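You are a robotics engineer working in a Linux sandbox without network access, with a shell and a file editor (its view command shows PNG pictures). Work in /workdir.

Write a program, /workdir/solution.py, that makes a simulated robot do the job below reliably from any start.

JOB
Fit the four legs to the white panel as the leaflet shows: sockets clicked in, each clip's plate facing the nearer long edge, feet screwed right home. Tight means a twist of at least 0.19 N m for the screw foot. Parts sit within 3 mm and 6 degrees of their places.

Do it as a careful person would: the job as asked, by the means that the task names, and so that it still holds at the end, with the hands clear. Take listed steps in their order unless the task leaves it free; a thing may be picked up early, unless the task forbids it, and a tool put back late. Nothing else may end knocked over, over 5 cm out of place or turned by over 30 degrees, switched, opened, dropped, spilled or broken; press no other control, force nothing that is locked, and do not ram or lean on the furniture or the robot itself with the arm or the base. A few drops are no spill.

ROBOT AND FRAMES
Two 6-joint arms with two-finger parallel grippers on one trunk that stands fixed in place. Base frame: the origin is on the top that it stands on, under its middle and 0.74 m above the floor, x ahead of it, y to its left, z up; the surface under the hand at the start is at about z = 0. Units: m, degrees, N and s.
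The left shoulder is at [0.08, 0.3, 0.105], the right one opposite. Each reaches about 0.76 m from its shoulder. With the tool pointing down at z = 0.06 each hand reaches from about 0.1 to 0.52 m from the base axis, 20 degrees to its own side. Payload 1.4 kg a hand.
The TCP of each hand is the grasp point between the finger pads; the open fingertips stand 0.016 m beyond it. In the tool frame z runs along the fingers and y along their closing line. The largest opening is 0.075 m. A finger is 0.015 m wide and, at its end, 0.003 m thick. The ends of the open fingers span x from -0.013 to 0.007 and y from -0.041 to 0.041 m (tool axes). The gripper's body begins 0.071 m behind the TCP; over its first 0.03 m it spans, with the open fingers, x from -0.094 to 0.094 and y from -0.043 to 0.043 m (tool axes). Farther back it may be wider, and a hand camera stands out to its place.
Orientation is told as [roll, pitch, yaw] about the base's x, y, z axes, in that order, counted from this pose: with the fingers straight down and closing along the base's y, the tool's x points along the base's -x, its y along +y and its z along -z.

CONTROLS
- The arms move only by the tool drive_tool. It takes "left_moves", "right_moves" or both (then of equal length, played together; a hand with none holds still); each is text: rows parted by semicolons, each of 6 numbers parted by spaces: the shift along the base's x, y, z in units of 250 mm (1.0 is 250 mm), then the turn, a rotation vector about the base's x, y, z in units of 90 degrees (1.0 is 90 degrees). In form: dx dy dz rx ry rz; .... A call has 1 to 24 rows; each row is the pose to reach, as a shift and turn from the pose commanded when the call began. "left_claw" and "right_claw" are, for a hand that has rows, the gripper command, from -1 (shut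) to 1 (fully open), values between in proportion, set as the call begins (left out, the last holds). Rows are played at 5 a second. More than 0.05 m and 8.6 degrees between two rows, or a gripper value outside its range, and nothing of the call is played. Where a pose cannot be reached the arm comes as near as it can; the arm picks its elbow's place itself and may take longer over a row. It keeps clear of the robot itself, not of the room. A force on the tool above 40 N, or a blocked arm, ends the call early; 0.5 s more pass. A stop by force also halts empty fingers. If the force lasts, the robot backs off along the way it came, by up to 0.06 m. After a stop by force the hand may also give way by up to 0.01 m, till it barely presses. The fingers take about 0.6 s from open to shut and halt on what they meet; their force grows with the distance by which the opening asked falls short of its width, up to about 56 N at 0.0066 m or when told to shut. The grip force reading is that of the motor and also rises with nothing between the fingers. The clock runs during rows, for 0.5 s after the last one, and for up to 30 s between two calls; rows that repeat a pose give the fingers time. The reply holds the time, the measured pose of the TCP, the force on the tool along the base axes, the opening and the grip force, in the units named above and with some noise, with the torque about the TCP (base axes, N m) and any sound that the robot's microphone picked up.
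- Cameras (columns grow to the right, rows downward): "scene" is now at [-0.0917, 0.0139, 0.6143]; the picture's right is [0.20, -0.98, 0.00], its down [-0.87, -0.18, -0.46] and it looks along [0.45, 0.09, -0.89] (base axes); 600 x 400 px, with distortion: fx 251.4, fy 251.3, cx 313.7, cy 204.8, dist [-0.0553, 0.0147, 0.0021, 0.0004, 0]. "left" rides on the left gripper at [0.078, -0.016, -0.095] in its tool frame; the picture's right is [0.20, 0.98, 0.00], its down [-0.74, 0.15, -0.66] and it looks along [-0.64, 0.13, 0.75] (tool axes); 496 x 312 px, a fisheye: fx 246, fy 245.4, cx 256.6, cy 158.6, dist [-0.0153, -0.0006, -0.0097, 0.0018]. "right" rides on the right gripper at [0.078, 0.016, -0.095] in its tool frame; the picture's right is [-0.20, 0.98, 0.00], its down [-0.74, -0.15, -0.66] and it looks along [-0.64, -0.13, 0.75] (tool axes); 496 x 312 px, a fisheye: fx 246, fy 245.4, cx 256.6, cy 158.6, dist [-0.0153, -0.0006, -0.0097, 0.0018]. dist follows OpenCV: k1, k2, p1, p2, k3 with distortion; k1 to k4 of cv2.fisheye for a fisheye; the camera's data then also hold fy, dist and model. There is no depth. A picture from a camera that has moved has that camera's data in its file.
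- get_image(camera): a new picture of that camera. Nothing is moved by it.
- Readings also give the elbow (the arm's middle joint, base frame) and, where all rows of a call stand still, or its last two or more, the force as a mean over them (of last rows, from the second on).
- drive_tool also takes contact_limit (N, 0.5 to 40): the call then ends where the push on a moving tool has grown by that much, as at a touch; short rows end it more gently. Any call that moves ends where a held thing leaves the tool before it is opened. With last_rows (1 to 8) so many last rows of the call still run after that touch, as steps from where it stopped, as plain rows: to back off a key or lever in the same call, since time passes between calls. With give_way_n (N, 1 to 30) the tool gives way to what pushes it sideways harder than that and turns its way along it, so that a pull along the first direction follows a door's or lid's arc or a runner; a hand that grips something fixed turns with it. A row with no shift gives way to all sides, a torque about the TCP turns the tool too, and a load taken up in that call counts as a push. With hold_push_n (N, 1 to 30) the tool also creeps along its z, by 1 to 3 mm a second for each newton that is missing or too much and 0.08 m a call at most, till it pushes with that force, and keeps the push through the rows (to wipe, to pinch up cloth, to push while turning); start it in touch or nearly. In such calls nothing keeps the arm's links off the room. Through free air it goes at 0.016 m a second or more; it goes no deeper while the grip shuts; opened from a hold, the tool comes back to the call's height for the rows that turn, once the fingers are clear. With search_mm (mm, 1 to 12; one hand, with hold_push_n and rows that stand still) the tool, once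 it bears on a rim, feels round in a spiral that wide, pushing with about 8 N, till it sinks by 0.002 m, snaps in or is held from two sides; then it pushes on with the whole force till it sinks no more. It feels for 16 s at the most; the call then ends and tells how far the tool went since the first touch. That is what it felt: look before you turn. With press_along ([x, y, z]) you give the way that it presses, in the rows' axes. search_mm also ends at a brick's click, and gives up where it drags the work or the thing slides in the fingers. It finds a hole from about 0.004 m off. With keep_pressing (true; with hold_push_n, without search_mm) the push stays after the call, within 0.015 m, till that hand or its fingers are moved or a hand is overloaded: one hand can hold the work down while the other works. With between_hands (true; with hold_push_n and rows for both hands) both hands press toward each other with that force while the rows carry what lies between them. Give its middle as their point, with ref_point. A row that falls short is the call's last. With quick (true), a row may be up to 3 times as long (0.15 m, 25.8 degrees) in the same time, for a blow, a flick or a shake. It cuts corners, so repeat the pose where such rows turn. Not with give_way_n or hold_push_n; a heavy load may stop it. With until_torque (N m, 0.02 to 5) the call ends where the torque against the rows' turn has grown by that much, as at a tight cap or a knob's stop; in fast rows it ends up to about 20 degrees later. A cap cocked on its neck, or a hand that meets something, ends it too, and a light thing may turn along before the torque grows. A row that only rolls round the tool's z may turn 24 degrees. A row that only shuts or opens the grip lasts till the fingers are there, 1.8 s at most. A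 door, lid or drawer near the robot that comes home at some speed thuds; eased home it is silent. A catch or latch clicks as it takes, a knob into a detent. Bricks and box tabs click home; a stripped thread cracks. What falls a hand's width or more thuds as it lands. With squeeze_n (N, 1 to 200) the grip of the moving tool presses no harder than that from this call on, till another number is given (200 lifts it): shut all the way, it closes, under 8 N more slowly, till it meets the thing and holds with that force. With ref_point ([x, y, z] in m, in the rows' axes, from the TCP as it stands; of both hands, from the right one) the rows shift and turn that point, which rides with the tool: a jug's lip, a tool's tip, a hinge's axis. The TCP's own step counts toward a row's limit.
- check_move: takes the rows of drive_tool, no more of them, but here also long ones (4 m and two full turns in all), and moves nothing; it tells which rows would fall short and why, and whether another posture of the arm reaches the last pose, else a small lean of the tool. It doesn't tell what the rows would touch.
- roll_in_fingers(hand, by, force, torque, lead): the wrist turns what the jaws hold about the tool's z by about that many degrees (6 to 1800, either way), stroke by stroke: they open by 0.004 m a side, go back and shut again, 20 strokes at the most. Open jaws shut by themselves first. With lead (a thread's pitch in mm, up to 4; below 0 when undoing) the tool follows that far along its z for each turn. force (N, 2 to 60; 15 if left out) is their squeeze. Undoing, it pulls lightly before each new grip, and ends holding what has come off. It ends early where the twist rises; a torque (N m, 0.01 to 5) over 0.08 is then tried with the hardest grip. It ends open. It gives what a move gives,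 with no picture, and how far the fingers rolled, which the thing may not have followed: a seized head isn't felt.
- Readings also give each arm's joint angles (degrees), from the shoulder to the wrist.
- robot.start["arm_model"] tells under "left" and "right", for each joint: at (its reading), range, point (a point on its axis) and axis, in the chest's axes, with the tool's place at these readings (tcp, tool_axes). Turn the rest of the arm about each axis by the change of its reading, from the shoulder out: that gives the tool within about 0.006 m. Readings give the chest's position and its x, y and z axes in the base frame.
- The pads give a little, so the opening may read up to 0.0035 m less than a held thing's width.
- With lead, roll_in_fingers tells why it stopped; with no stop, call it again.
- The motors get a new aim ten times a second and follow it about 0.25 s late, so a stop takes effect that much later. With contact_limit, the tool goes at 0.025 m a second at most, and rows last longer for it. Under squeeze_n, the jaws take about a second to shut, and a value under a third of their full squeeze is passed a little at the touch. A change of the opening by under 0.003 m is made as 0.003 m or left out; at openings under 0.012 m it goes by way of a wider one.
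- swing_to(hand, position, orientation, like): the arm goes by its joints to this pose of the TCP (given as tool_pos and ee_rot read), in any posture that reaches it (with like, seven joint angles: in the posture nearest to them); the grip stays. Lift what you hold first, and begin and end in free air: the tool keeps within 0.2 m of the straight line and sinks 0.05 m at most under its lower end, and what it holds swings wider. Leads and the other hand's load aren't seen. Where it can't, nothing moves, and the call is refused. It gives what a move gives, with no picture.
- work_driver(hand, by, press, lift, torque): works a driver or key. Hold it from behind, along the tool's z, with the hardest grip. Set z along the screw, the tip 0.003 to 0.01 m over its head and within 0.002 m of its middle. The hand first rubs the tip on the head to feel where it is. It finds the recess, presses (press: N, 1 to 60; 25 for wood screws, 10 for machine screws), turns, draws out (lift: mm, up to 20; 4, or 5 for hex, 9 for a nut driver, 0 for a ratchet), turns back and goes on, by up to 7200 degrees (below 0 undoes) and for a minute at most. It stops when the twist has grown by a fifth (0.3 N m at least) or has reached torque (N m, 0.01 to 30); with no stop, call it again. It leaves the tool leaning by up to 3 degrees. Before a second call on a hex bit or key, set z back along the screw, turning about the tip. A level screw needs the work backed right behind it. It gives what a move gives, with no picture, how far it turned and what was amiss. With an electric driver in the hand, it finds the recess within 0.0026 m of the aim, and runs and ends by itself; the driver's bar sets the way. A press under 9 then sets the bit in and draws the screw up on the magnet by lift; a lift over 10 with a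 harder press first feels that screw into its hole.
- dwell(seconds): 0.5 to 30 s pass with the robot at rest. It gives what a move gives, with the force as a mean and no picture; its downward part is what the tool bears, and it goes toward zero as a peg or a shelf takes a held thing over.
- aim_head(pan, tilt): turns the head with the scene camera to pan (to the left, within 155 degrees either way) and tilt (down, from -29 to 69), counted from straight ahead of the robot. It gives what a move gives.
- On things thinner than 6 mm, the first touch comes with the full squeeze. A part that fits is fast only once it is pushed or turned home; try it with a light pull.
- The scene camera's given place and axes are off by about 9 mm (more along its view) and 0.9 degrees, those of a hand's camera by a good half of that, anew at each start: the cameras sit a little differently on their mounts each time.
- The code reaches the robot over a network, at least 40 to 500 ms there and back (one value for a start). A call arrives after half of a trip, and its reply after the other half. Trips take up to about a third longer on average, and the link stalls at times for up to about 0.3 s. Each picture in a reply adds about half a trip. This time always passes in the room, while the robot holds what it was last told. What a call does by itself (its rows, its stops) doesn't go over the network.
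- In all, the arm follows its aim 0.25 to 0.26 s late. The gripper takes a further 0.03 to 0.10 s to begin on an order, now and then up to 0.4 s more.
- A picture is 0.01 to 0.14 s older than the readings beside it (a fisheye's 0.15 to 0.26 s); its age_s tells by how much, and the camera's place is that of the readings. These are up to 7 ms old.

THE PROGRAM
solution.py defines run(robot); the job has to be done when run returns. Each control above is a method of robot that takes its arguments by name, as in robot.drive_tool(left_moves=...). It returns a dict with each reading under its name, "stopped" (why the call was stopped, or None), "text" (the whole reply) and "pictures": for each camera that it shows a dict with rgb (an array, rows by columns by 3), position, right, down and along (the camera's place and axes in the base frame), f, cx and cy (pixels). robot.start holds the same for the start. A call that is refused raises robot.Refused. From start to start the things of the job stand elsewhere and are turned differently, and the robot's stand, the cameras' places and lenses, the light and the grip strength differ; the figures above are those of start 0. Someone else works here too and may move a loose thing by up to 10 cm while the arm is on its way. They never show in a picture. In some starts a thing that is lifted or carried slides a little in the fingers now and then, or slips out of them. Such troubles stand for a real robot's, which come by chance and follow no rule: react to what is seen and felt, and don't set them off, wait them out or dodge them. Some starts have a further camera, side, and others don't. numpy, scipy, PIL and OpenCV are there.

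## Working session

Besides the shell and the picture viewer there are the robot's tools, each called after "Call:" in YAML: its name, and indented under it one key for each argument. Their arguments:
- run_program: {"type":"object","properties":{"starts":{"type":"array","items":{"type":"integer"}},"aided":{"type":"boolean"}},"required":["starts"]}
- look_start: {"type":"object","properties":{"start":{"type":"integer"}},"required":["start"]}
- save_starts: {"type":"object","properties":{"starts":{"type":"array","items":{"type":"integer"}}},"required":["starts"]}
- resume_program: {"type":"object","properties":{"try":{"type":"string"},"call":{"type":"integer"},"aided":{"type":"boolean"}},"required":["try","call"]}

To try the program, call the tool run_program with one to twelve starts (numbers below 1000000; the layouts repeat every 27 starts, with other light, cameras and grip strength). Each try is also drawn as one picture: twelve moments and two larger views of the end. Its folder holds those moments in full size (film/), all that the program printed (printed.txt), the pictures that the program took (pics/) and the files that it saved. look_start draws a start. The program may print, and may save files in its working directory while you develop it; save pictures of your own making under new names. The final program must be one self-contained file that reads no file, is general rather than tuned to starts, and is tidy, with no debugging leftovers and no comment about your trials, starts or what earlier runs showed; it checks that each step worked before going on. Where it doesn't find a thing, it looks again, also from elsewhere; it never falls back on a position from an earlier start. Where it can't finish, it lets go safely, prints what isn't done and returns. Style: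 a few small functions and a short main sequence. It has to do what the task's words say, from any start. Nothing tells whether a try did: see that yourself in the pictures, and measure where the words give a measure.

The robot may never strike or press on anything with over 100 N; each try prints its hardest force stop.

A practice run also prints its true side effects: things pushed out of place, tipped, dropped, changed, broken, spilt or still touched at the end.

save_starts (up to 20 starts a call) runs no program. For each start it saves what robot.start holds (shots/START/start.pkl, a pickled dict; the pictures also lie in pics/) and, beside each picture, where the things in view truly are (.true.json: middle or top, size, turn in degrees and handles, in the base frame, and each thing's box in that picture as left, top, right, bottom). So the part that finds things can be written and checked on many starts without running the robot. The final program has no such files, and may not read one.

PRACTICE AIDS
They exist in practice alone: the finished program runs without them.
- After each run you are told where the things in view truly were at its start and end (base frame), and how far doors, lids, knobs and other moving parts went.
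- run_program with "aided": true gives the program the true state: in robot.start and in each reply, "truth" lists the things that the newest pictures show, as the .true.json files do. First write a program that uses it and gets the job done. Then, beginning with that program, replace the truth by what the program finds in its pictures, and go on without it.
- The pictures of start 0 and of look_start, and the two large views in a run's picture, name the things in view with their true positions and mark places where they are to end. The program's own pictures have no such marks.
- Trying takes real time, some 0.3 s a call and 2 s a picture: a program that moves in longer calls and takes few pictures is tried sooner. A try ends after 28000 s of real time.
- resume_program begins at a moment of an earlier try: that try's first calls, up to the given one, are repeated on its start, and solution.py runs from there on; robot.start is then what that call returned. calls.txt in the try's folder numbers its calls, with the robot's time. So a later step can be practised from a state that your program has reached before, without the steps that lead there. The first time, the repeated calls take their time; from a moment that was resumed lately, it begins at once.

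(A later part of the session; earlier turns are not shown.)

```bash
cd /workdir && cat src/a_geom.py src/b_view.py src/d_room.py src/e_cal.py
```

```text
"""Fits four legs (socket, tube, plinth clip and screw foot) to the white panel."""
import contextlib
import copy

import cv2
import numpy as np
from scipy import ndimage
from scipy.optimize import linear_sum_assignment
from scipy.spatial.transform import Rotation


class Failed(Exception):
    """A step that could not be done."""


# ---------------------------------------------------------------- poses (4 x 4, metres and degrees)

def shift(x=0., y=0., z=0.):
    """The pose that shifts; arrays give a stack of poses."""
    pose = np.tile(np.eye(4), np.broadcast(x, y, z).shape + (1, 1))
    pose[..., 0, 3], pose[..., 1, 3], pose[..., 2, 3] = x, y, z
    return pose


def turn(x=0., y=0., z=0.):
    """The pose that turns by a rotation vector; arrays give a stack of poses."""
    vector = np.stack(np.broadcast_arrays(x, y, z), -1)
    pose = np.tile(np.eye(4), vector.shape[:-1] + (1, 1))
    matrices = Rotation.from_rotvec(vector.reshape(-1, 3), degrees=True).as_matrix()
    pose[..., :3, :3] = matrices.reshape(vector.shape[:-1] + (3, 3))
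    return pose


def place(pose):
    return pose[..., :3, 3]


def apply(pose, points):
    return np.asarray(points) @ pose[..., :3, :3].swapaxes(-1, -2) + pose[..., None, :3, 3]


def turn_between(a, b):
    """The rotation vector, in the base's axes, that leads from pose a to pose b."""
    return Rotation.from_matrix(b[..., :3, :3] @ a[..., :3, :3].swapaxes(-1, -2)).as_rotvec(degrees=True)


def yaw_of(pose):
    return np.degrees(np.arctan2(pose[..., 1, 0], pose[..., 0, 0]))


def norm(vectors):
    return np.linalg.norm(vectors, axis=-1)


def circle(radius, z=0., count=24, start=0, end=360):
    angles = np.radians(np.linspace(start, end, count, endpoint=False))
    return np.stack(np.broadcast_arrays(radius * np.cos(angles), radius * np.sin(angles), z), -1)


def lattice(*axes):
    return np.stack(np.meshgrid(*axes, indexing='ij'), -1).reshape(-1, len(axes))


def solve(residuals, x, rounds=4):
    """Gauss-Newton that discounts outliers. Unknowns and residuals are in units of their expected size."""
    for _ in range(rounds):
        r = residuals(x)
        slopes = np.array([(residuals(x + step) - r) / 1e-3 for step in 1e-3 * np.eye(len(x))])
        weighted = slopes / (1 + (r / 2) ** 2)
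        x = x - np.linalg.solve(weighted @ slopes.T + np.eye(len(x)), weighted @ r + x)
    return x


inv = np.linalg.inv

# ---------------------------------------------------------------- the arms' geometry

FINGERS_DOWN = turn(y=180)
SHOULDERS = {'left': np.array([0.06, 0.3, 0.105]), 'right': np.array([0.06, -0.3, 0.105])}
JOINT_RANGE = np.array([[-146, -88, 2, -88, -88, -118], [146, 118, 175, 88, 88, 118]])
LINKS = [shift(x=0.02), shift(z=0.264), shift(-0.06, 0, 0.245), shift(z=0.074), shift(), shift(0.044, 0, 0.1663)]


def link_poses(side, joints):
    """The poses at the ends of the six links; the last is the tool's."""
    pose, poses = shift(*SHOULDERS[side]), []
    for angle, axis, link in zip(np.moveaxis(joints, -1, 0), 'zyyyxz', LINKS):
        pose = pose @ turn(**{axis: angle}) @ link
        poses.append(pose)
    return poses


def tool_at(side, joints):
    return link_poses(side, joints)[-1]


def joints_for(side, tool):
    """The joint angles for a pose of the tool, or nan where the arm is too short."""
    x, y, z = np.moveaxis(place(tool @ inv(LINKS[-1])) - SHOULDERS[side], -1, 0)
    swing = np.degrees(np.arctan2(y, x))
    wrist = (turn(z=-swing) @ tool)[..., :3, :3]
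    pitch = np.arctan2(wrist[..., 0, 2], wrist[..., 2, 2]) % (2 * np.pi)
    x, z = np.hypot(x, y) - 0.02 - 0.074 * np.sin(pitch), z - 0.074 * np.cos(pitch)
    upper, lower = 0.264, np.hypot(0.06, 0.245)
    cosine = (x * x + z * z - upper ** 2 - lower ** 2) / (2 * upper * lower)
    bend = np.arccos(np.where(abs(cosine) <= 1, cosine, np.nan))
    shoulder = np.arctan2(x, z) - np.arctan2(lower * np.sin(bend), upper + lower * np.cos(bend))
    elbow = bend + np.arctan2(0.06, 0.245)
    return np.degrees(np.stack([np.radians(swing), shoulder, elbow, pitch - shoulder - elbow,
                                -np.arcsin(wrist[..., 1, 2].clip(-1, 1)),
                                np.arctan2(wrist[..., 1, 0], wrist[..., 1, 1])], -1))


def joint_room(joints):
    """Degrees left to the nearest end of a joint's range."""
    return np.nan_to_num(np.minimum(joints - JOINT_RANGE[0], JOINT_RANGE[1] - joints).min(-1), nan=-99)


# ---------------------------------------------------------------- pictures

RED, BLUE = 0, 2


def sample(image, pixels):
    return ndimage.map_coordinates(image, [pixels[..., 1], pixels[..., 0]], order=1, mode='nearest')


def given_pose(picture):
    pose = shift(*picture['position'])
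    pose[:3, :3] = np.transpose([picture['right'], picture['down'], picture['along']])
    return pose


class View:
    """A picture with its lens, its pose and a map of the pixels that show the room."""

    def __init__(self, picture, pose):
        self.lens, self.pose = picture, pose
        self.mingled = ()  # the kinds of part that are not seen against wood
        self.rgb = cv2.GaussianBlur(picture['rgb'].astype(np.float32), (0, 0), 0.7)
        rows, columns = np.indices(self.rgb.shape[:2])
        self.free = np.zeros(rows.shape, np.uint8)
        self.free[3:-3, 3:-3] = 1
        if picture['model'] == 'fisheye':
            self.free[np.hypot(columns - picture['cx'], rows - picture['cy']) > 1.03 * picture['f']] = 0

    def project(self, points, pose=None):
        x, y, z = np.moveaxis(apply(inv(self.pose if pose is None else pose), points), -1, 0)
        k, radius = self.lens['dist'], np.hypot(x, y) + 1e-9
        if self.lens['model'] == 'fisheye':
            angle = np.minimum(np.arctan2(radius, z), 1.4)
            scale = angle * np.polyval([k[3], k[2], k[1], k[0], 1], angle ** 2) / radius
            x, y = x * scale, y * scale
        else:
            z = np.maximum(z, radius / 5)
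            x, y, r2 = x / z, y / z, (radius / z) ** 2
            scale = np.polyval([k[4], k[1], k[0], 1], r2) + 2 * (k[2] * y + k[3] * x)
            x, y = x * scale + k[3] * r2, y * scale + k[2] * r2
        return np.stack([self.lens['cx'] + self.lens['f'] * x, self.lens['cy'] + self.lens['fy'] * y], -1)

    def shows(self, pixels):
        return sample(self.free, pixels) > 0

    def hide(self, points, margin=3):
        """Rules out the pixels of a convex body."""
        hull = cv2.convexHull(np.int32(self.project(points).round()))
        cv2.fillConvexPoly(self.free, hull, 0)
        cv2.polylines(self.free, [hull], True, 0, 2 * margin)

    def rise(self, dark, light, channel):
        """The rise in brightness from some pixels to others, and their mean brightness."""
        if channel is None:
            (red, _), (blue, level) = self.rise(dark, light, RED), self.rise(dark, light, BLUE)
            return np.hypot(red, blue), level
        dark, light = sample(self.rgb[..., channel], dark), sample(self.rgb[..., channel], light)
        return light - dark, (light + dark) / 2

    def edges(self, points, outwards, along, reach, channel):
        """Seeks a rise in a channel (None: any change) across an outline: gives pixels, normals and rises."""
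        pixels = self.project(points)
        tangents = self.project(points + 1e-4 * along) - pixels
        normals = tangents[:, ::-1] * [1, -1] / (norm(tangents)[:, None] + 1e-12)
        normals *= np.sign(((self.project(points + 1e-4 * outwards) - pixels) * normals).sum(1))[:, None]
        steps = np.arange(-reach - 1, reach + 1.1, 0.5)
        across = pixels[:, None] + steps[:, None] * normals[:, None]
        rises = self.rise(across[:, :-2], across[:, 2:], channel)[0]
        best = rises[:, 1:-1].argmax(1) + 1
        before, peak, after = (rises[np.arange(len(best)), best + k] for k in (-1, 0, 1))
        offsets = steps[best + 1] + 0.25 * np.clip((before - after) / (before - 2 * peak + after - 1e-6), -2, 2)
        found = pixels + offsets[:, None] * normals
        sure = self.shows(pixels) & self.shows(found) & (peak >= np.maximum(before, after))
        return found, normals, peak * sure


# ---------------------------------------------------------------- keeping clear of things

def block(x, y, top, half_x=0., half_y=0., radius=0., yaw=0.):
    """An obstacle: an upright box with rounded corners that stands on the table."""
    return [x, y, top, half_x, half_y, radius, np.radians(yaw)]


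def gaps(points, blocks):
    """The distance from each point to the nearest obstacle; below 0 inside."""
    x, y, z = np.moveaxis(np.asarray(points, np.float32), -1, 0)
    nearest = z
    for x0, y0, top, half_x, half_y, radius, yaw in np.array(blocks, np.float32):
        a = abs((x - x0) * np.cos(yaw) + (y - y0) * np.sin(yaw)) - half_x
        b = abs((y - y0) * np.cos(yaw) - (x - x0) * np.sin(yaw)) - half_y
        aside, above = np.sqrt(a.clip(0) ** 2 + b.clip(0) ** 2) - radius, z - top
        nearest = np.minimum(nearest, np.sqrt(aside.clip(0) ** 2 + above.clip(0) ** 2)
                             + np.maximum(aside, above).clip(None, 0))
    return nearest


def balls(start, end, radius, count):
    return np.c_[np.linspace(start, end, count), np.full(count, radius)]


def finger_balls(width):
    """The fingers as balls (x, y, z, radius) in the tool's frame."""
    rows = []
    for side in (-1, 1):
        for z, back, thick in FINGER[:5]:
            y, count = side * (width + thick) / 2, 2 + int((0.007 - back) / 0.02)
            rows.append(balls([0.007 - thick / 2, y, z], [back + thick / 2, y, z], thick / 2, count))
    return np.vstack(rows)


def body_balls(side):
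    """The rest of the hand, with its camera."""
    camera = [0.08, -0.016 * np.sign(SHOULDERS[side][1]), -0.1]
    return np.vstack([balls([x, -0.032, -0.084], [x, 0.032, -0.084], 0.014, 4) for x in (-0.005, -0.03, -0.058, -0.083)]
                     + [balls([-0.044, 0, -0.11], [-0.044, 0, -0.2], 0.036, 4),
                        balls([0.01, 0, -0.107], camera, 0.01, 4), balls(camera, camera, 0.022, 1)])


ARM_BALLS = {1: balls([0, 0, -0.1], [0, 0, 0], 0.05, 2), 2: balls([0, 0, -0.2], [0, 0, 0], 0.04, 5),
             3: balls([0, 0, 0], [-0.06, 0, 0], 0.038, 3)}  # by link
STANDS = [block(0, 0, 0.7, radius=0.045)] + [block(x, y, top, *size) for x, y, _ in SHOULDERS.values()
                                             for top, size in ((0.14, (0.015, 0.01, 0.035)), (0.02, (0.036, 0.1)))]
RACK_TOP = 0.026
RACKS = block(0.3, 0.1, RACK_TOP + 0.001, 1, 1)  # they look like the table, so they are taken to be everywhere


def ball_gaps(poses, shape, blocks):
    return (gaps(apply(poses, shape[:, :3]), blocks) - shape[:, 3]).min(-1)


def self_gap(arm, joints, width):
    """How far the hand stays from where the robot would stop it, to keep it off its own body."""
    links, (x, y, _) = link_poses(arm.side, joints), SHOULDERS[arm.side]
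    finger = np.array([[0, 0.002, 0.004, 0.061], [-0.009, 0.006, -0.058, 0.077], [-0.074, 0.006, -0.063, 0.078]])
    finger[:, 1] += width / 2
    hand = np.vstack([finger, finger * [1, -1, 1, 1], [0.087, -0.018 * arm.sign, -0.112, 0.069],
                      [-0.045, 0, -0.188, 0.089], [-0.031, 0, -0.067, 0.103]])
    points = apply(links[-1], hand[:, :3])
    upper_arm = np.moveaxis(apply(links[1], [[0, 0, -0.264], [-0.036, 0, 0]])[..., None, :], -3, 0)
    stand, pole = np.array([[[x, y - 0.072, 0.035], [x, y + 0.072, 0.035]], [[0.02, 0, 0], [-0.17, 0, 0.5]]])
    nearest = np.inf
    for (start, end), slack in (upper_arm, 0), (stand, 0.006), (pole, 0):
        part = (((points - start) * (end - start)).sum(-1) / norm(end - start) ** 2).clip(0, 1)
        nearest = np.minimum(nearest, norm(points - start - part[..., None] * (end - start)) + slack)
    wrist_out = place(inv(links[0]) @ links[3])[..., 0] - 0.01  # over the shoulder's axis the arm would spin round
    return np.minimum((nearest - hand[:, 3]).min(-1), wrist_out)


def clearance(arm, joints, blocks, width=OPEN, load=None):
    """How far the arm, and the balls of its load, stay from the obstacles."""
    links = arm.links(joints)
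    fingers = np.vstack([finger_balls(width)] + ([] if load is None else [load]))
    return np.min([self_gap(arm, joints, width), ball_gaps(links[-1], fingers, blocks + STANDS),
                   ball_gaps(links[-1], body_balls(arm.side), blocks + STANDS + [RACKS])]
                  + [ball_gaps(links[k], link, blocks + STANDS[:1]) for k, link in ARM_BALLS.items()], 0)


def plan_way(arm, goal, blocks, load=None):
    """Joint angles that lead to the goal through free air. From both ends, random ways grow toward postures with the
    hand raised and drawn in, until two of them can be joined."""
    ends, random = np.array([arm.joints, goal]), np.random.default_rng(0)
    room, tips = clearance(arm, ends, blocks, arm.width, load), place(tool_at(arm.side, ends))

    def free(starts, stops):
        steps = np.linspace(starts, stops, 17)
        wanted = (room - 0.002 + 0.2 * norm(place(tool_at(arm.side, steps))[..., None, :] - tips)).min(-1)
        return (clearance(arm, steps, blocks, arm.width, load) >= wanted.clip(None, 0.025)).all(0)

    def grown(ways):
        ways = ways[random.integers(len(ways), size=200)]
        last = ways[:, -1]
        drawn_in = random.normal(last * [1, 0, 0, 0, 0, 1] + [0, -38, 115, 50, 0, 0], [30, 18, 25, 35, 22, 60])
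        stops = last + (np.clip(drawn_in, *(JOINT_RANGE + [[4], [-4]])) - last) * random.random((200, 1)) ** 2
        longer, good = np.concatenate([ways, stops[:, None]], 1), free(last, stops)
        return longer[np.resize(good.nonzero()[0], 200)] if good.any() else np.concatenate([ways, last[:, None]], 1)

    out, back = ends[:, None, None]
    for depth in range(8):
        ways = np.concatenate([out, back[:, ::-1]], 1)
        ways = ways[np.argsort((abs(np.diff(ways, axis=1)) @ [2, 2, 2, 1, 1, 0.5]).sum(1))]
        for group in np.array_split(ways, len(ways) // 25 + 1):
            joined = free(group[:, depth], group[:, depth + 1])
            if joined.any():
                return group[joined.argmax(), 1:]
        out, back = grown(out), grown(back)
    raise Failed('no free way for the %s arm' % arm.side)


# ---------------------------------------------------------------- the panel, and calibration on it

PANEL_TOP, PANEL_HALF = 0.018, (0.12, 0.15)
HOLES = np.array([[0.07, -0.1, 0], [0.07, 0.1, 0], [-0.07, -0.1, 0], [-0.07, 0.1, 0]])
HOLE_RADIUS = 0.0073
CELL = 0.004
MAP = lattice(np.arange(-0.12, 0.72, CELL), np.arange(-0.68, 0.96, CELL)).reshape(210, -1, 2)


def map_points(z):
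    return np.dstack([MAP, np.full(MAP.shape[:2], z)]).reshape(-1, 3)


def from_above(view, z):
    """The view's colours on a level map at height z, and the cells that it shows."""
    pixels = view.project(map_points(z)).reshape(MAP.shape).astype(np.float32)
    return cv2.remap(view.rgb, pixels, None, cv2.INTER_LINEAR), view.shows(pixels)


def head_view(robot, pan, tilt):
    robot.aim_head(pan=pan, tilt=tilt)
    picture = robot.get_image(camera='scene')['pictures']['scene']
    return View(picture, given_pose(picture))


def find_panel(view):
    """The rough pose of the white oblong with wood around it, or None."""
    rgb, seen = from_above(view, PANEL_TOP)
    blue = rgb[..., BLUE] / (rgb[..., RED] + 1)
    wood = np.median(blue[seen & (MAP[..., 0] > 0) & (MAP[..., 0] < 0.45) & (abs(MAP[..., 1]) < 0.5)])
    white = np.float32(seen & (blue > 1.35 * wood) & (rgb[..., RED] > 0.6 * np.median(rgb[seen][:, RED])))
    cells = np.c_[lattice(*[np.arange(-50, 51) * CELL] * 2), np.zeros(101 ** 2)]
    fits = []
    for yaw in range(-20, 21, 2):
        beyond = (abs(apply(turn(z=-yaw), cells)[:, :2]) - PANEL_HALF).max(1).reshape(101, 101)
        inside, around = (beyond < 0) & (beyond > -0.03), (beyond > 0) & (beyond < 0.025)
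        score = cv2.filter2D(white, -1, inside / inside.sum() - around / around.sum(), borderType=cv2.BORDER_CONSTANT)
        fits.append((score.max(), yaw, *MAP.reshape(-1, 2)[score.argmax()]))
    score, yaw, x, y = max(fits)
    return shift(x, y, PANEL_TOP) @ turn(z=yaw) if score > 0.5 else None


def panel_outline(panel, eye):
    """Points on the holes' rims and the panel's edges, with the ways to the white side and along them."""
    rim = circle(1, count=16)
    points, inwards = [hole + HOLE_RADIUS * rim for hole in HOLES], [rim] * 4
    for axis, sign in (0, 1), (0, -1), (1, 1), (1, -1):
        out, along = sign * np.eye(3)[axis], np.eye(3)[1 - axis]
        steps = np.linspace(0.03, PANEL_HALF[1 - axis] - 0.01, 10)
        if axis == 1 or (place(inv(panel) @ eye) - PANEL_HALF[axis] * out) @ out < 0:  # the long sides are white too
            points.append(PANEL_HALF[axis] * out + np.r_[steps, -steps][:, None] * along)
            inwards.append(np.tile(-out, (20, 1)))
    return np.vstack(points), np.vstack(inwards), np.cross(np.vstack(inwards), [0, 0, 1])


def panel_edges(view, panel, reach):
    """Measures the panel's outline: points in its frame, the pixels where they show and the normals there."""
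    points, inwards, along = panel_outline(panel, view.pose)
    rotation = panel[:3, :3].T
    found, normals, rise = view.edges(apply(panel, points), inwards @ rotation, along @ rotation, reach, BLUE)
    return points[rise > 8], found[rise > 8], normals[rise > 8]


def panel_holes(view, panel, reach):
    """As panel_edges, for the holes' middles alone, which can be told from much farther off."""
    blue = view.rgb[..., BLUE]
    around = cv2.morphologyEx(blue, cv2.MORPH_CLOSE, cv2.getStructuringElement(cv2.MORPH_ELLIPSE, (29, 29)))
    _, labels, stats, middles = cv2.connectedComponentsWithStats(np.uint8(blue < 0.72 * around))
    spots = [np.full(2, -999.)]
    for k, (_, _, width, height, area) in enumerate(stats):
        if 12 < area < 600 and area > 0.55 * width * height:
            ring = sample(blue, middles[k] + circle(max(width, height) / 2 + 4)[:, :2])
            if ring.std() < 0.08 * ring.mean() and ring.mean() > np.percentile(blue, 60):
                spots.append(middles[k])
    spots, expected = np.array(spots), view.project(apply(panel, HOLES))
    slides = (spots[:, None] - expected).reshape(-1, 2)
    misses = norm(expected[:, None] + slides[:, None, None] - spots)
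    best = np.argmin(misses.min(2).clip(0, 15).sum(1) + 10 * (norm(slides) / reach) ** 2)
    met = misses[best].min(1) < 15
    met &= met.sum() >= 3
    found = spots[misses[best].argmin(1)[met]]
    return np.repeat(HOLES[met], 2, 0), np.repeat(found, 2, 0), np.tile(np.eye(2), (met.sum(), 1))


def fingertips(arm, views):
    """The tips of the open fingers in the tool's frame, and their pixels: what stays dark in all views."""
    tips = np.array([[0.005, side * (OPEN / 2 + 0.0014), 0.015] for side in (-1, 1)])
    still, pixels = np.percentile([view.rgb[..., RED] for view in views], 70, axis=0).astype(np.float32), []
    for corner in np.int32(views[0].project(tips, arm.given_mount)) - [45, 30]:
        patch = cv2.resize(still[corner[1]:corner[1] + 80, corner[0]:corner[0] + 90], None, fx=4, fy=4)
        labels = ndimage.label(patch < (np.percentile(patch[-20:], 10) + np.percentile(patch[:160], 60)) / 2)[0]
        rows, columns = np.nonzero(labels == np.bincount(labels[-1])[1:].argmax() + 1)
        pixels.append(corner + np.array([columns[rows < rows.min() + 8].mean(), rows.min() - 0.5]) / 4 - 0.375)
    return tips, np.array(pixels)


def calibration_postures(arm, panel, blocks, lens, random, count=9):
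    """Postures, as unlike as may be, from which the hand's camera sees all four holes."""
    bearing = np.degrees(np.arctan2(*(place(panel) - SHOULDERS[arm.side])[1::-1]))
    joints = random.uniform([bearing - 60, -35, 30, 30, -40, -105], [bearing + 60, 50, 130, 84, 40, 105], (40000, 6))
    joints = joints[gravity_load(joints)[:, 1] > 1]  # with less load, the shoulder falls through its play
    cameras = tool_at(arm.side, joints) @ arm.given_mount
    pixels = lens.project(apply(panel, HOLES), cameras)
    roomy = ndimage.distance_transform_edt(lens.free) > 12
    good = sample(np.uint8(roomy), pixels).all(1) & (place(cameras)[:, 2] < 0.3)
    good &= norm(place(cameras) - place(panel)) < 0.42
    joints = joints[good]
    joints = joints[clearance(arm, joints, blocks) > 0.03]
    if len(joints) < count:
        raise Failed('the %s hand has no view of the panel' % arm.side)
    chosen = [np.argmin(norm(joints - arm.joints))]
    while len(chosen) < count:
        chosen.append(norm((joints[:, None] - joints[chosen]) / joints.std(0)).min(1).argmax())
    return sorted(joints[chosen], key=lambda q: q[5])


def calibrate(views, rough):
    """Fits each arm's joint offsets, sag and camera mount to its views of the panel; gives the panel's pose,
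    or None where the views do not agree."""
    tips = {arm: fingertips(arm, views[arm]) for arm in views}

    def adopt(x):
        for arm, own in zip(views, x[3:].reshape(-1, 20)):
            arm.offsets = own[:6] * [1.5, 0.7, 1, 2, 2, 3.5]
            arm.sag = np.r_[0, [0.03, 0.09, 0.15] + own[6:9] * [0.03, 0.06, 0.12], 0, 0]
            arm.mount = arm.given_mount @ shift(*own[9:12] * 0.004) @ turn(*own[12:15] * 0.5)
            stand = shift(*SHOULDERS[arm.side])
            arm.base = stand @ shift(*own[15:18] * 0.003) @ turn(*own[18:] * 0.5 - [0, 0.5]) @ inv(stand)
            for view, tool in zip(views[arm], arm.true_tool(np.array([view.joints for view in views[arm]]))):
                view.pose = tool @ arm.mount
        return shift(*x[:2] * 0.01) @ rough @ turn(z=x[2] * 2)

    def residuals(x):
        panel = adopt(x)
        misses = [((view.project(apply(panel, points)) - found) * normals).sum(1) / noise for view, points, found, normals in marks]
        for arm, (points, found) in tips.items():
            misses += [(views[arm][0].project(points, arm.mount) - found).ravel() / 2] * 40
        return np.concatenate(misses)

    x = np.zeros(3 + 20 * len(views))
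    for measure, reach, noise in (panel_holes, 40, 8), (panel_holes, 15, 2), (panel_edges, 4, 1), (panel_edges, 2, 1):
        panel = adopt(x)
        marks = [(view, *measure(view, panel, reach)) for arm in views for view in views[arm]]
        x = solve(residuals, x)
    misses = abs(residuals(x))
    DUMP('cal', dict(rough=rough, mounts=[arm.given_mount for arm in views], views=[[slim(v) for v in views[arm]] for arm in views]))  # DEBUG
    DEBUG('cal', np.median(misses) * noise, len(misses), place(adopt(x)), x[2] * 2, x[3:].reshape(-1, 20).round(1), misses[-164:-156] * 2)
    agreed = np.median(misses) < 1 and len(misses) > 50 * len(marks)
    panel = adopt(x * agreed)
    return panel if agreed else None
```

```bash
cd /workdir && cat src/f_parts.py src/h_survey.py src/i_bench.py src/j_plan.py
```

```text
# ---------------------------------------------------------------- the parts and their outlines

# A part's frame has its origin in the middle of its lower end and z along its axis; a clip's plate faces +x.
PROFILES = {'socket': [[(0.007, 0), (0.007, 0.012)], [(0.0268, 0.0125), (0.0268, 0.016)], [(0.0196, 0.016), (0.0196, 0.04)]],
            'tube': [[(0.0158, 0), (0.0158, 0.095)]],
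            'clip': [[(0.0205, 0), (0.0205, 0.018)]],
            'foot': [[(0.0105, 0), (0.0105, 0.024)], [(0.0256, 0.024), (0.0256, 0.0355), (0.023, 0.038)]]}  # convex pieces: (radius, z)
HEIGHT = {'panel': 0, 'socket': 0.04, 'tube': 0.095, 'clip': 0.018, 'foot': 0.038}
TIPPED = {'socket': 33, 'tube': 90, 'foot': 58}  # how far a part leans once it has tipped over
MOUTH = {'socket': 0.017, 'tube': 0.0122}
CLIP = np.vstack([circle(0.0166, 0, 15, 0, 161), circle(0.0205, 0, 14, 150, 12),  # half of its cross section
                  [[0.0205, 0.006, 0], [0.026, 0.006, 0], [0.026, 0.022, 0], [0.03, 0.022, 0]]])


def sides(corners, spacing=0.004):
    """Points along a line of corners, and its direction at each."""
    steps = np.diff(corners, axis=0)
    counts = np.maximum(1, np.round(norm(steps) / spacing)).astype(int)
    side = np.repeat(np.arange(len(steps)), counts)
    parts = (np.cumsum(counts)[side] - np.arange(len(side)) - 0.5) / counts[side]
    return np.array([corners[side] + parts[:, None] * steps[side], (steps / norm(steps)[:, None])[side]])


def silhouette(kind, eye):
    """The outline of a round part as seen from a point in its frame."""
    sight = ([0, 0, HEIGHT[kind] / 2] - eye) / norm([0, 0, HEIGHT[kind] / 2] - eye)
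    across = np.linalg.svd([sight])[2][1:].T

    def flat(points):
        return np.float32((points - eye) @ across / ((points - eye) @ sight)[:, None])

    pieces = [np.vstack([circle(radius, z, 40) for radius, z in piece]) for piece in PROFILES[kind]]
    hulls = [piece[cv2.convexHull(flat(piece), returnPoints=False).ravel()] for piece in pieces]
    outline = []
    for hull in hulls:
        points, along = sides(np.vstack([hull, hull[:1]]))
        outwards = np.cross(along, points - eye)
        outwards *= np.sign(((points - hull.mean(0)) * outwards).sum(1))[:, None] / norm(outwards)[:, None]
        others = [flat(other) for other in hulls if other is not hull]
        bare = [all(cv2.pointPolygonTest(other, spot, False) < 0 for other in others) for spot in flat(points).tolist()]
        outline.append(np.array([points, outwards, along])[:, bare])
    return np.concatenate(outline, 1)


def clip_outline(eye, top_only):
    """The edges of a clip that show from a point in its frame."""
    section, top = np.vstack([CLIP, CLIP[::-1] * [1, -1, 1]]), [0, 0, HEIGHT['clip']]
    points, along = sides(section + top)
    if top_only:
        return points, np.cross(along, [0, 0, 1]), along
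    uprights = [corner + [[0, 0, 0], top] for side in (-1, 1) for corner in CLIP[[14, 15, -2, -1]] * [1, side, 1]]
    points, along = np.concatenate([sides(line, 0.003) for line in [section + top, section + [0, 0, 0.0005]] + uprights], 1)
    solid = cv2.erode(cv2.fillPoly(np.zeros((400, 400), np.uint8), [np.int32(section[:, :2] / 0.0002 + 200)], 1), None)
    rays = points + np.linspace(0, 1, 25)[:, None, None] * (eye - points) * (top[2] - points[:, 2:]) / (eye[2] - points[:, 2:])
    hidden = sample(solid, rays / 0.0002 + 200).any(0)
    return np.array([points, np.cross(along, points - eye), along])[:, ~hidden]


def outline(kind, eye, over_wood):
    """Points where a part shows an edge, the ways to its brighter side, and the ways along it."""
    top = HEIGHT[kind]
    if kind == 'panel':
        return panel_outline(np.eye(4), shift(*eye))
    if kind == 'clip':
        return clip_outline(eye, over_wood)
    edges = silhouette(kind, eye)
    if kind == 'foot' or eye[2] < top + 0.03:
        return edges
    rim = circle(1, 0, 24)
    mouth = np.array([MOUTH[kind] * rim + [0, 0, top], rim, np.cross(rim, [0, 0, 1])])
    if kind == 'tube':  # its top is a bright ring
        ring = np.array([0.0153 * rim + [0, 0, top], -rim, np.cross(rim, [0, 0, 1])])
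        edges = np.concatenate([edges[:, edges[0, :, 2] < top - 0.002], ring[:, rim @ eye > 0.03]], 1)
    return np.concatenate([edges, mouth], 1)


def outline_in(view, kind, pose):
    points, outwards, along = outline(kind, place(inv(pose) @ view.pose), kind not in view.mingled)
    return points, outwards @ pose[:3, :3].T, along @ pose[:3, :3].T


def channel_of(view, kind):
    """Wood is less blue than the panel or a clip, and redder than the rest; against other things any change will do."""
    return None if kind in view.mingled else BLUE if kind in ('panel', 'clip') else RED


def contrast(views, kind, pose, slides, blur=2.5):
    """How well the views show the part's outline at the pose, for each of some slides of it."""
    total, count = 0, 0
    for view in views:
        points, outwards, _ = outline_in(view, kind, pose)
        points = apply(pose, points)
        pixels = view.project(points)
        normals = view.project(points + 1e-4 * outwards) - pixels
        normals *= blur / (norm(normals)[:, None] + 1e-12)
        pixels = view.project(points + slides[:, None])
        rise, level = view.rise(pixels - normals, pixels + normals, channel_of(view, kind))
        seen = view.shows(pixels + normals) & view.shows(pixels - normals)
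        total = total + (np.clip(rise / (level + 10) / (0.35 if kind == 'clip' else 0.6), -1, 1) * seen).sum(1)
        count = count + 0.7 * seen.sum(1) + 0.3 * len(points)
    return total / count


def refine(views, kind, pose, freedom, reaches=(6, 3, 2)):
    """Fits the part's outline to the edges in the views; freedom holds the expected shifts and turns."""
    middle = shift(z=HEIGHT[kind] / 2)
    free = np.nonzero(freedom)[0]

    def moved(x):
        change = np.zeros(6)
        change[free] = x[:len(free)] * np.array(freedom)[free]
        return shift(*change[:3]) @ pose @ middle @ turn(*change[3:]) @ inv(middle)

    def residuals(x):
        now, slips = moved(x), np.r_[x[len(free):], 0, 0].reshape(-1, 2) * 0.7
        return np.concatenate([((view.project(apply(now, points)) + slip - found) * normals).sum(1)
                               for slip, (view, points, found, normals) in zip(slips, marks)]) / (0.35 * reach)

    x = np.zeros(len(free) + 2 * len(views) - 2)  # all views but the last may be a little off
    for reach in reaches:
        marks, now, count = [], moved(x), 0
        for view in views:
            points, outwards, along = outline_in(view, kind, now)
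            found, normals, rise = view.edges(apply(now, points), outwards, along, reach + (view is not views[-1]),
                                              channel_of(view, kind))
            marks.append((view, points[rise > 4], found[rise > 4], normals[rise > 4]))
            count += 0.7 * view.shows(found).sum() + 0.3 * len(points)
        x = solve(residuals, x, 3)
    return moved(x), (1 / (1 + residuals(x) ** 2)).sum() / count


def best(fits):
    return max(fits, key=lambda fit: fit[1])


def find_part(views, kind, near, reach=0.02):
    """The pose of a part that lies near a point, and how much of its outline the views bear out."""
    steps = np.arange(-reach, reach + 1e-6, 0.0025 if kind == 'clip' else 0.004)
    slides = lattice(steps, steps, [0] if kind == 'clip' else [-0.008, 0, 0.008])
    if kind == 'clip':
        turns = turn(z=np.arange(0, 360, 12))
    else:
        turns = turn(*np.vstack([np.zeros(3), circle(TIPPED[kind], count=TIPPED[kind] // 4)]).T)
        if kind == 'tube':  # its height tells whether it stands or lies
            turns = turns[:1] if near[2] > 0.035 else turns[1:]
    guesses = []
    for turned in turns:
        pose = shift(*near) @ turned @ shift(z=-HEIGHT[kind] / 2)
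        scores = contrast(views, kind, pose, slides)
        guesses.append((scores.max(), shift(*slides[scores.argmax()]) @ pose))
    guesses.sort(key=lambda guess: -guess[0])
    upright = {'socket': [8, 8, 0], 'tube': [1, 1, 0], 'clip': [3, 3, 8], 'foot': [3, 3, 0]}[kind]
    return best(refine(views, kind, pose, [0.005] * 3 + (upright if pose[2, 2] > 0.99 else [8, 8, 0]), (5, 4, 3, 2))
                for _, pose in guesses[:3])


# ---------------------------------------------------------------- surveying the table

TABLE = (MAP[..., 0] > -0.08) & (MAP[..., 0] < 0.56) & (MAP[..., 1] > -0.56) & (MAP[..., 1] < 0.86)


def colours(view, z):
    """Maps of the cells at height z that the view shows as wood, as black, as grey and as white."""
    rgb, seen = from_above(view, z)
    blue, red = (rgb[..., BLUE] + 4) / (rgb[..., RED] + 4), rgb[..., RED]
    blue = blue / np.percentile(blue[seen & TABLE], 25)
    red = red / np.median(red[seen & TABLE & (blue < 1.15)])
    black = red < 0.42 + 0.6 * np.clip(blue - 1, 0, 0.3)
    wood = ~black & (blue < 1.25)
    grey = ~black & (blue > 1.55) & (red < 1.1)
    return np.float32([wood, black, grey, ~wood & ~black & ~grey]) * seen


def oblong(half, middle=(0, 0), yaw=0):
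    """How far the cells of a filter lie outside an oblong."""
    cells = np.c_[lattice(*[np.arange(-65, 66) * CELL] * 2), np.zeros(131 ** 2)]
    return (abs(apply(turn(z=-yaw), cells)[:, :2] - middle) - half).max(1).reshape(131, 131)


def find_leaflet(views, panel):
    """The leaning leaflet as obstacles, found by its lower edge."""
    wood, *others = sum(colours(view, 0) for view in views)
    paper = (sum(others) - wood) / (sum(others) + wood + 1)
    paper[gaps(map_points(0.01), panel_blocks(panel)).reshape(paper.shape) < 0] = 0
    fits = []
    for yaw in range(-30, 31, 2):
        beyond = oblong((0.02, 0.21), (0.02, 0), yaw)
        inside, around = beyond < 0, (beyond > 0) & (oblong((0.03, 0.25), (0, 0), yaw) < 0)
        score = cv2.filter2D(paper, -1, inside / inside.sum() - around / around.sum(), borderType=cv2.BORDER_CONSTANT)
        score[MAP[..., 0] < panel[0, 3] + PANEL_HALF[0]] = 0
        fits.append((score.max(), yaw, *MAP.reshape(-1, 2)[score.argmax()]))
    score, yaw, x, y = max(fits)
    DEBUG('leaflet', score, yaw, place(shift(x, y) @ turn(z=yaw) @ shift(0.0965)))
    if score < 0.5:
        raise Failed('the leaflet is not to be seen')
    return [block(*place(shift(x, y) @ turn(z=yaw) @ shift(0.15 + z / 2))[:2], z + 0.055, 0.155, 0.215, yaw=yaw)
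            for z in np.arange(0, 0.25, 0.055)]


def panel_blocks(panel):
    yaw = yaw_of(panel)
    clamps = apply(panel, [[0, side * (PANEL_HALF[1] + 0.014), 0] for side in (-1, 1)])
    return [block(*place(panel), *PANEL_HALF, yaw=yaw)] + [block(x, y, *size, yaw=yaw) for x, y, _ in clamps
                                                           for size in ((0.024, 0.013, 0.026), (0.031, 0.008, 0.008))]


def peaks(share, least, open_cells):
    """The places where a map has its highest values."""
    share = share * open_cells
    tops = (share == ndimage.maximum_filter(share, 13)) & (share > least)
    return MAP[tops][np.argsort(-share[tops])]


def best_views(views, point):
    """The three views that show most of a point's surroundings from nearest."""
    def worth(view):
        return view.shows(view.project(circle(0.025) + point)).mean() ** 2 / norm(place(view.pose) - point)

    return sorted(views, key=worth)[-3:]


def likely_parts(views, fixed):
    """Parts fitted to the black and the grey patches that lie clear of the fixed things, each with its score."""
    open_cells = TABLE & (gaps(map_points(0.01), fixed + STANDS).reshape(TABLE.shape) > 0.008)
    wood, black, grey, white = sum(colours(view, 0.035) for view in views)
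    sites = [(kind, [*spot, z]) for kind, z in (('tube', 0.048), ('tube', 0.02), ('socket', 0.028), ('foot', 0.02)) for spot in
             peaks(cv2.GaussianBlur(black / (black + 2 * wood + white + 0.5), (0, 0), 2), 0.4, open_cells)]
    for z in 0.01, 0.01 + RACK_TOP:
        wood, black, grey, white = sum(colours(view, z + 0.003) for view in views)
        sites += [('clip', [*spot, z]) for spot in
                  peaks(cv2.GaussianBlur(grey / (grey + black + wood + white + 0.5), (0, 0), 4), 0.1, open_cells)]
    fits = [(kind, *find_part(best_views(views, middle), kind, middle, 0.02 if kind == 'clip' else 0.012)) for kind, middle in sites]
    return [(Part(kind, pose), score) for kind, pose, score in fits if score > 0.4]


def loose_parts(views, fixed, wanted):
    """Shares the wanted kinds out among the things that the views show, since some kinds look much alike."""
    things = {}
    for part, score in sorted(likely_parts(views, fixed), key=lambda fit: -fit[1]):
        thing = next((other for other in things if gaps(part.middle * [1, 1, 0] + [0, 0, 0.015], other.blocks()) < 0.01), part)
        things.setdefault(thing, {}).setdefault(part.kind, (part, score))
    fits = [[thing.get(kind, (None, 0)) for kind in wanted] for thing in things.values()]
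    scores = np.reshape([score for row in fits for _, score in row], (len(fits), len(wanted)))
    for r, c in zip(*linear_sum_assignment(-scores)):  # DEBUG
        if fits[r][c][0]: DEBUG('site', wanted[c], fits[r][c][1], {k: round(float(v[1]), 2) for k, v in list(things.values())[r].items()}, TRUE(fits[r][c][0]))  # DEBUG
    return [fits[row][column][0] for row, column in zip(*linear_sum_assignment(-scores)) if scores[row, column]]


# ---------------------------------------------------------------- what is known of the table

UNSEEN = [block(0.3, 0.1, 0.1, 1, 1), block(0.8, 0.1, 0.28, 0.33, 0.45)]  # room for things not yet looked at
NEAR_LOOK, FAR_LOOK, PARKED = np.array([[0, -20, 100, 84, 0, 90], [0, 0, 85, 70, 0, -90], [50, -20, 100, 80, 0, 0]])
SWEEPS = {'left': (range(-85, 141, 25), range(100, -51, -25)), 'right': (range(-70, 81, 25), range(50, -51, -25))}


def mirrored(arm, joints):
    """A posture of the left arm, for either arm."""
    return joints * [arm.sign, 1, 1, 1, arm.sign, arm.sign]


class Bench:
    """The arms and the things around them. While one arm works, the other is parked."""

    def __init__(self, robot):
        self.robot = robot
        self.arms = [Arm(robot, side) for side in SHOULDERS]
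        self.panel, self.fixed, self.surveys = None, UNSEEN, 0
        self.loose, self.legs, self.finished = [], [{} for _ in HOLES], []
        self.vacated = {kind: [] for kind in KINDS}  # where parts stood upright before they were taken
        self.shunned = []  # the camera's places at grasps that went wrong
        self.thread_left = [THREAD for _ in HOLES]  # degrees until each foot is down; None once it is tight

    def hole(self, leg):
        """The pose of a leg's hole, with x toward the nearer long edge."""
        return self.panel @ shift(*HOLES[leg]) @ turn(z=180 * (HOLES[leg, 0] < 0))

    def parts(self, but=None):
        return [part for parts in [self.loose, *map(dict.values, self.legs)] for part in parts if part is not but]

    def lacking(self, kind):
        return [leg for leg, parts in enumerate(self.legs) if kind not in parts]

    def blocks(self, arm, but=None):
        other_arm = block(0.1, -0.38 * arm.sign, 0.6, 0.05, 0.1, 0.08)
        return self.fixed + [other_arm] + [each for part in self.parts(but) for each in part.blocks()]

    def travel(self, arm, goal):
        load = None if arm.held is None else arm.held.balls()
        if not arm.follow(plan_way(arm, goal, self.blocks(arm) + [RACKS], load)):
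            raise Failed('the %s arm was stopped on its way' % arm.side)

    def park(self, but=None):
        for arm in self.arms:
            if arm is not but and abs(arm.aim - mirrored(arm, PARKED)).max() > 1:
                self.travel(arm, mirrored(arm, PARKED))

    def views_from(self, arm, postures):
        self.park(but=arm)
        arm.grip(OPEN)
        views = []
        for joints in postures:
            self.travel(arm, joints)
            views.append(arm.look())
        return views

    def calibrate(self):
        """Finds the panel and calibrates both arms on it."""
        for arm in self.arms:
            arm.follow([arm.joints + [0, -15, 15, -10, 0, 0]])
        self.park()
        random = np.random.default_rng(1)
        for pan, tilt in (15, 58), (0, 50), (35, 62), (15, 45):
            rough = find_panel(head_view(self.robot, pan, tilt))
            if rough is not None:
                views = {arm: self.views_from(arm, calibration_postures(arm, rough, self.blocks(arm), arm.look(), random))
                         for arm in self.arms}
                self.panel = calibrate(views, rough)
            if self.panel is not None:
                return
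        raise Failed('the panel is not to be found')

    def survey(self):
        """Looks over the whole table for the loose parts, each time from other places."""
        views, aside = [], self.surveys * 10 % 25
        self.surveys += 1
        for arm in self.arms:
            postures = np.array([mirrored(arm, look + [swing - aside, 0, 0, 0, 0, 0])
                                 for look, swings in zip((NEAR_LOOK, FAR_LOOK), SWEEPS[arm.side]) for swing in swings])
            views += self.views_from(arm, postures[clearance(arm, postures, self.blocks(arm)) > 0.02])
        SURVEYED(self, views)
        if self.fixed is UNSEEN:
            self.fixed = panel_blocks(self.panel) + find_leaflet(views, self.panel)
        self.loose = loose_parts(views, self.fixed, [kind for kind in KINDS for _ in self.lacking(kind)])
        DEBUG('survey', *['%s %s' % (part.kind, TRUE(part)) for part in self.loose], sep='\n   ')


# ---------------------------------------------------------------- choosing what to move

KINDS = ('socket', 'tube', 'clip', 'foot')
SEAT = {'socket': -0.0125, 'tube': 0.005, 'clip': 0.0275, 'foot': 0.0865}  # a part's lower end over the panel
ENTRY = {'socket': 0.0125, 'tube': 0.0225, 'clip': 0.0725, 'foot': 0.0135}  # how far it slides to get there
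CLIP_LEAD = 7  # screwing the foot home turns the clip back by about so many degrees
OVER = 0.035
PUSH = 33
BETWEEN_ARMS = lattice([0.11, 0.13], np.arange(-0.14, 0.15, 0.02), [0])


def seat_of(bench, kind, leg):
    return bench.hole(leg) @ shift(z=SEAT[kind]) @ turn(z=CLIP_LEAD)


def seat_risks(bench, arm, kind, leg):
    return grasp_risks(arm, kind, seat_of(bench, kind, leg), bench.blocks(arm), ENTRY[kind] + OVER, 0, PUSH * DOWN * (kind == 'socket'))


def eye_before(arm, tool):
    return place(backed(tool, BACK) @ arm.mount)


def pick_risks(bench, arm, part):
    """The risk of each grasp of a loose part. The camera should see it, and not from where a grasp went wrong."""
    blocks, eyes = bench.blocks(arm, part), eye_before(arm, part.pose @ grasps(part.kind))
    sight = gaps(np.linspace(np.broadcast_to(part.middle, eyes.shape), eyes, 8)[1:], blocks).min(0)
    risk = grasp_risks(arm, part.kind, part.pose, blocks) + 3 * np.clip(1 - sight / 0.015, 0, 1)
    return risk + sum(4 * np.exp(-(norm(eyes - eye) / 0.05) ** 2) for eye in bench.shunned)


def free_spots(bench, kind):
    """Poses at which a part can be set down to be grasped anew."""
    spots, columns = [], [[x, y, 1, *rest] for x, y, _, *rest in bench.blocks(bench.arms[0])]
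    for places, most in (BETWEEN_ARMS, 3), (np.reshape(bench.vacated[kind], (-1, 3)), 6):
        room = gaps(places + [0, 0, 0.2], columns)
        for spot in places[np.argsort(abs(places[:, 1]) / 10 - room.clip(None, 0.07))]:
            if len(spots) < most and gaps(spot + [0, 0, 0.2], columns) > 0.04 and all(norm(spot - other) > 0.05 for other in spots):
                spots.append(spot)
    return [shift(*spot) @ turn(z=yaw) for spot in spots for yaw in (range(0, 360, 30) if kind == 'clip' else [0])]


def next_move(bench, kind):
    """The safest way to get a part to a leg that lacks it: the arm, the part, the risks of putting it down,
    and either the leg or a spot where it has to be set down on the way."""
    parts = [part for part in bench.loose if part.kind == kind]
    picks = {(arm, part): pick_risks(bench, arm, part) for arm in bench.arms for part in parts}
    seats = [(arm, leg, seat_risks(bench, arm, kind, leg)) for arm in bench.arms for leg in bench.lacking(kind)]
    moves = [(paired(kind, picks[arm, part], put).min(), arm, part, put, leg, None) for arm, leg, put in seats for part in parts]
    if all(move[0] > 5 for move in moves):
        for spot in free_spots(bench, kind):
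            there = {arm: grasp_risks(arm, kind, spot, bench.blocks(arm)) for arm in bench.arms}
            onward = 3 + min(paired(kind, there[arm], put).min() for arm, _, put in seats)
            moves += [(paired(kind, pick, there[arm]).min() + onward, arm, part, there[arm], None, spot)
                      for (arm, part), pick in picks.items()]
    risk, *move = min(moves, key=lambda move: move[0], default=[np.inf])
    if risk == np.inf:
        raise Failed('no %s can be got to its place' % kind)
    DEBUG('move', kind, 'leg', move[3], 'risk', risk, move[0].side, move[1].middle, 'direct' if move[4] is None else place(move[4]))
    return move
```

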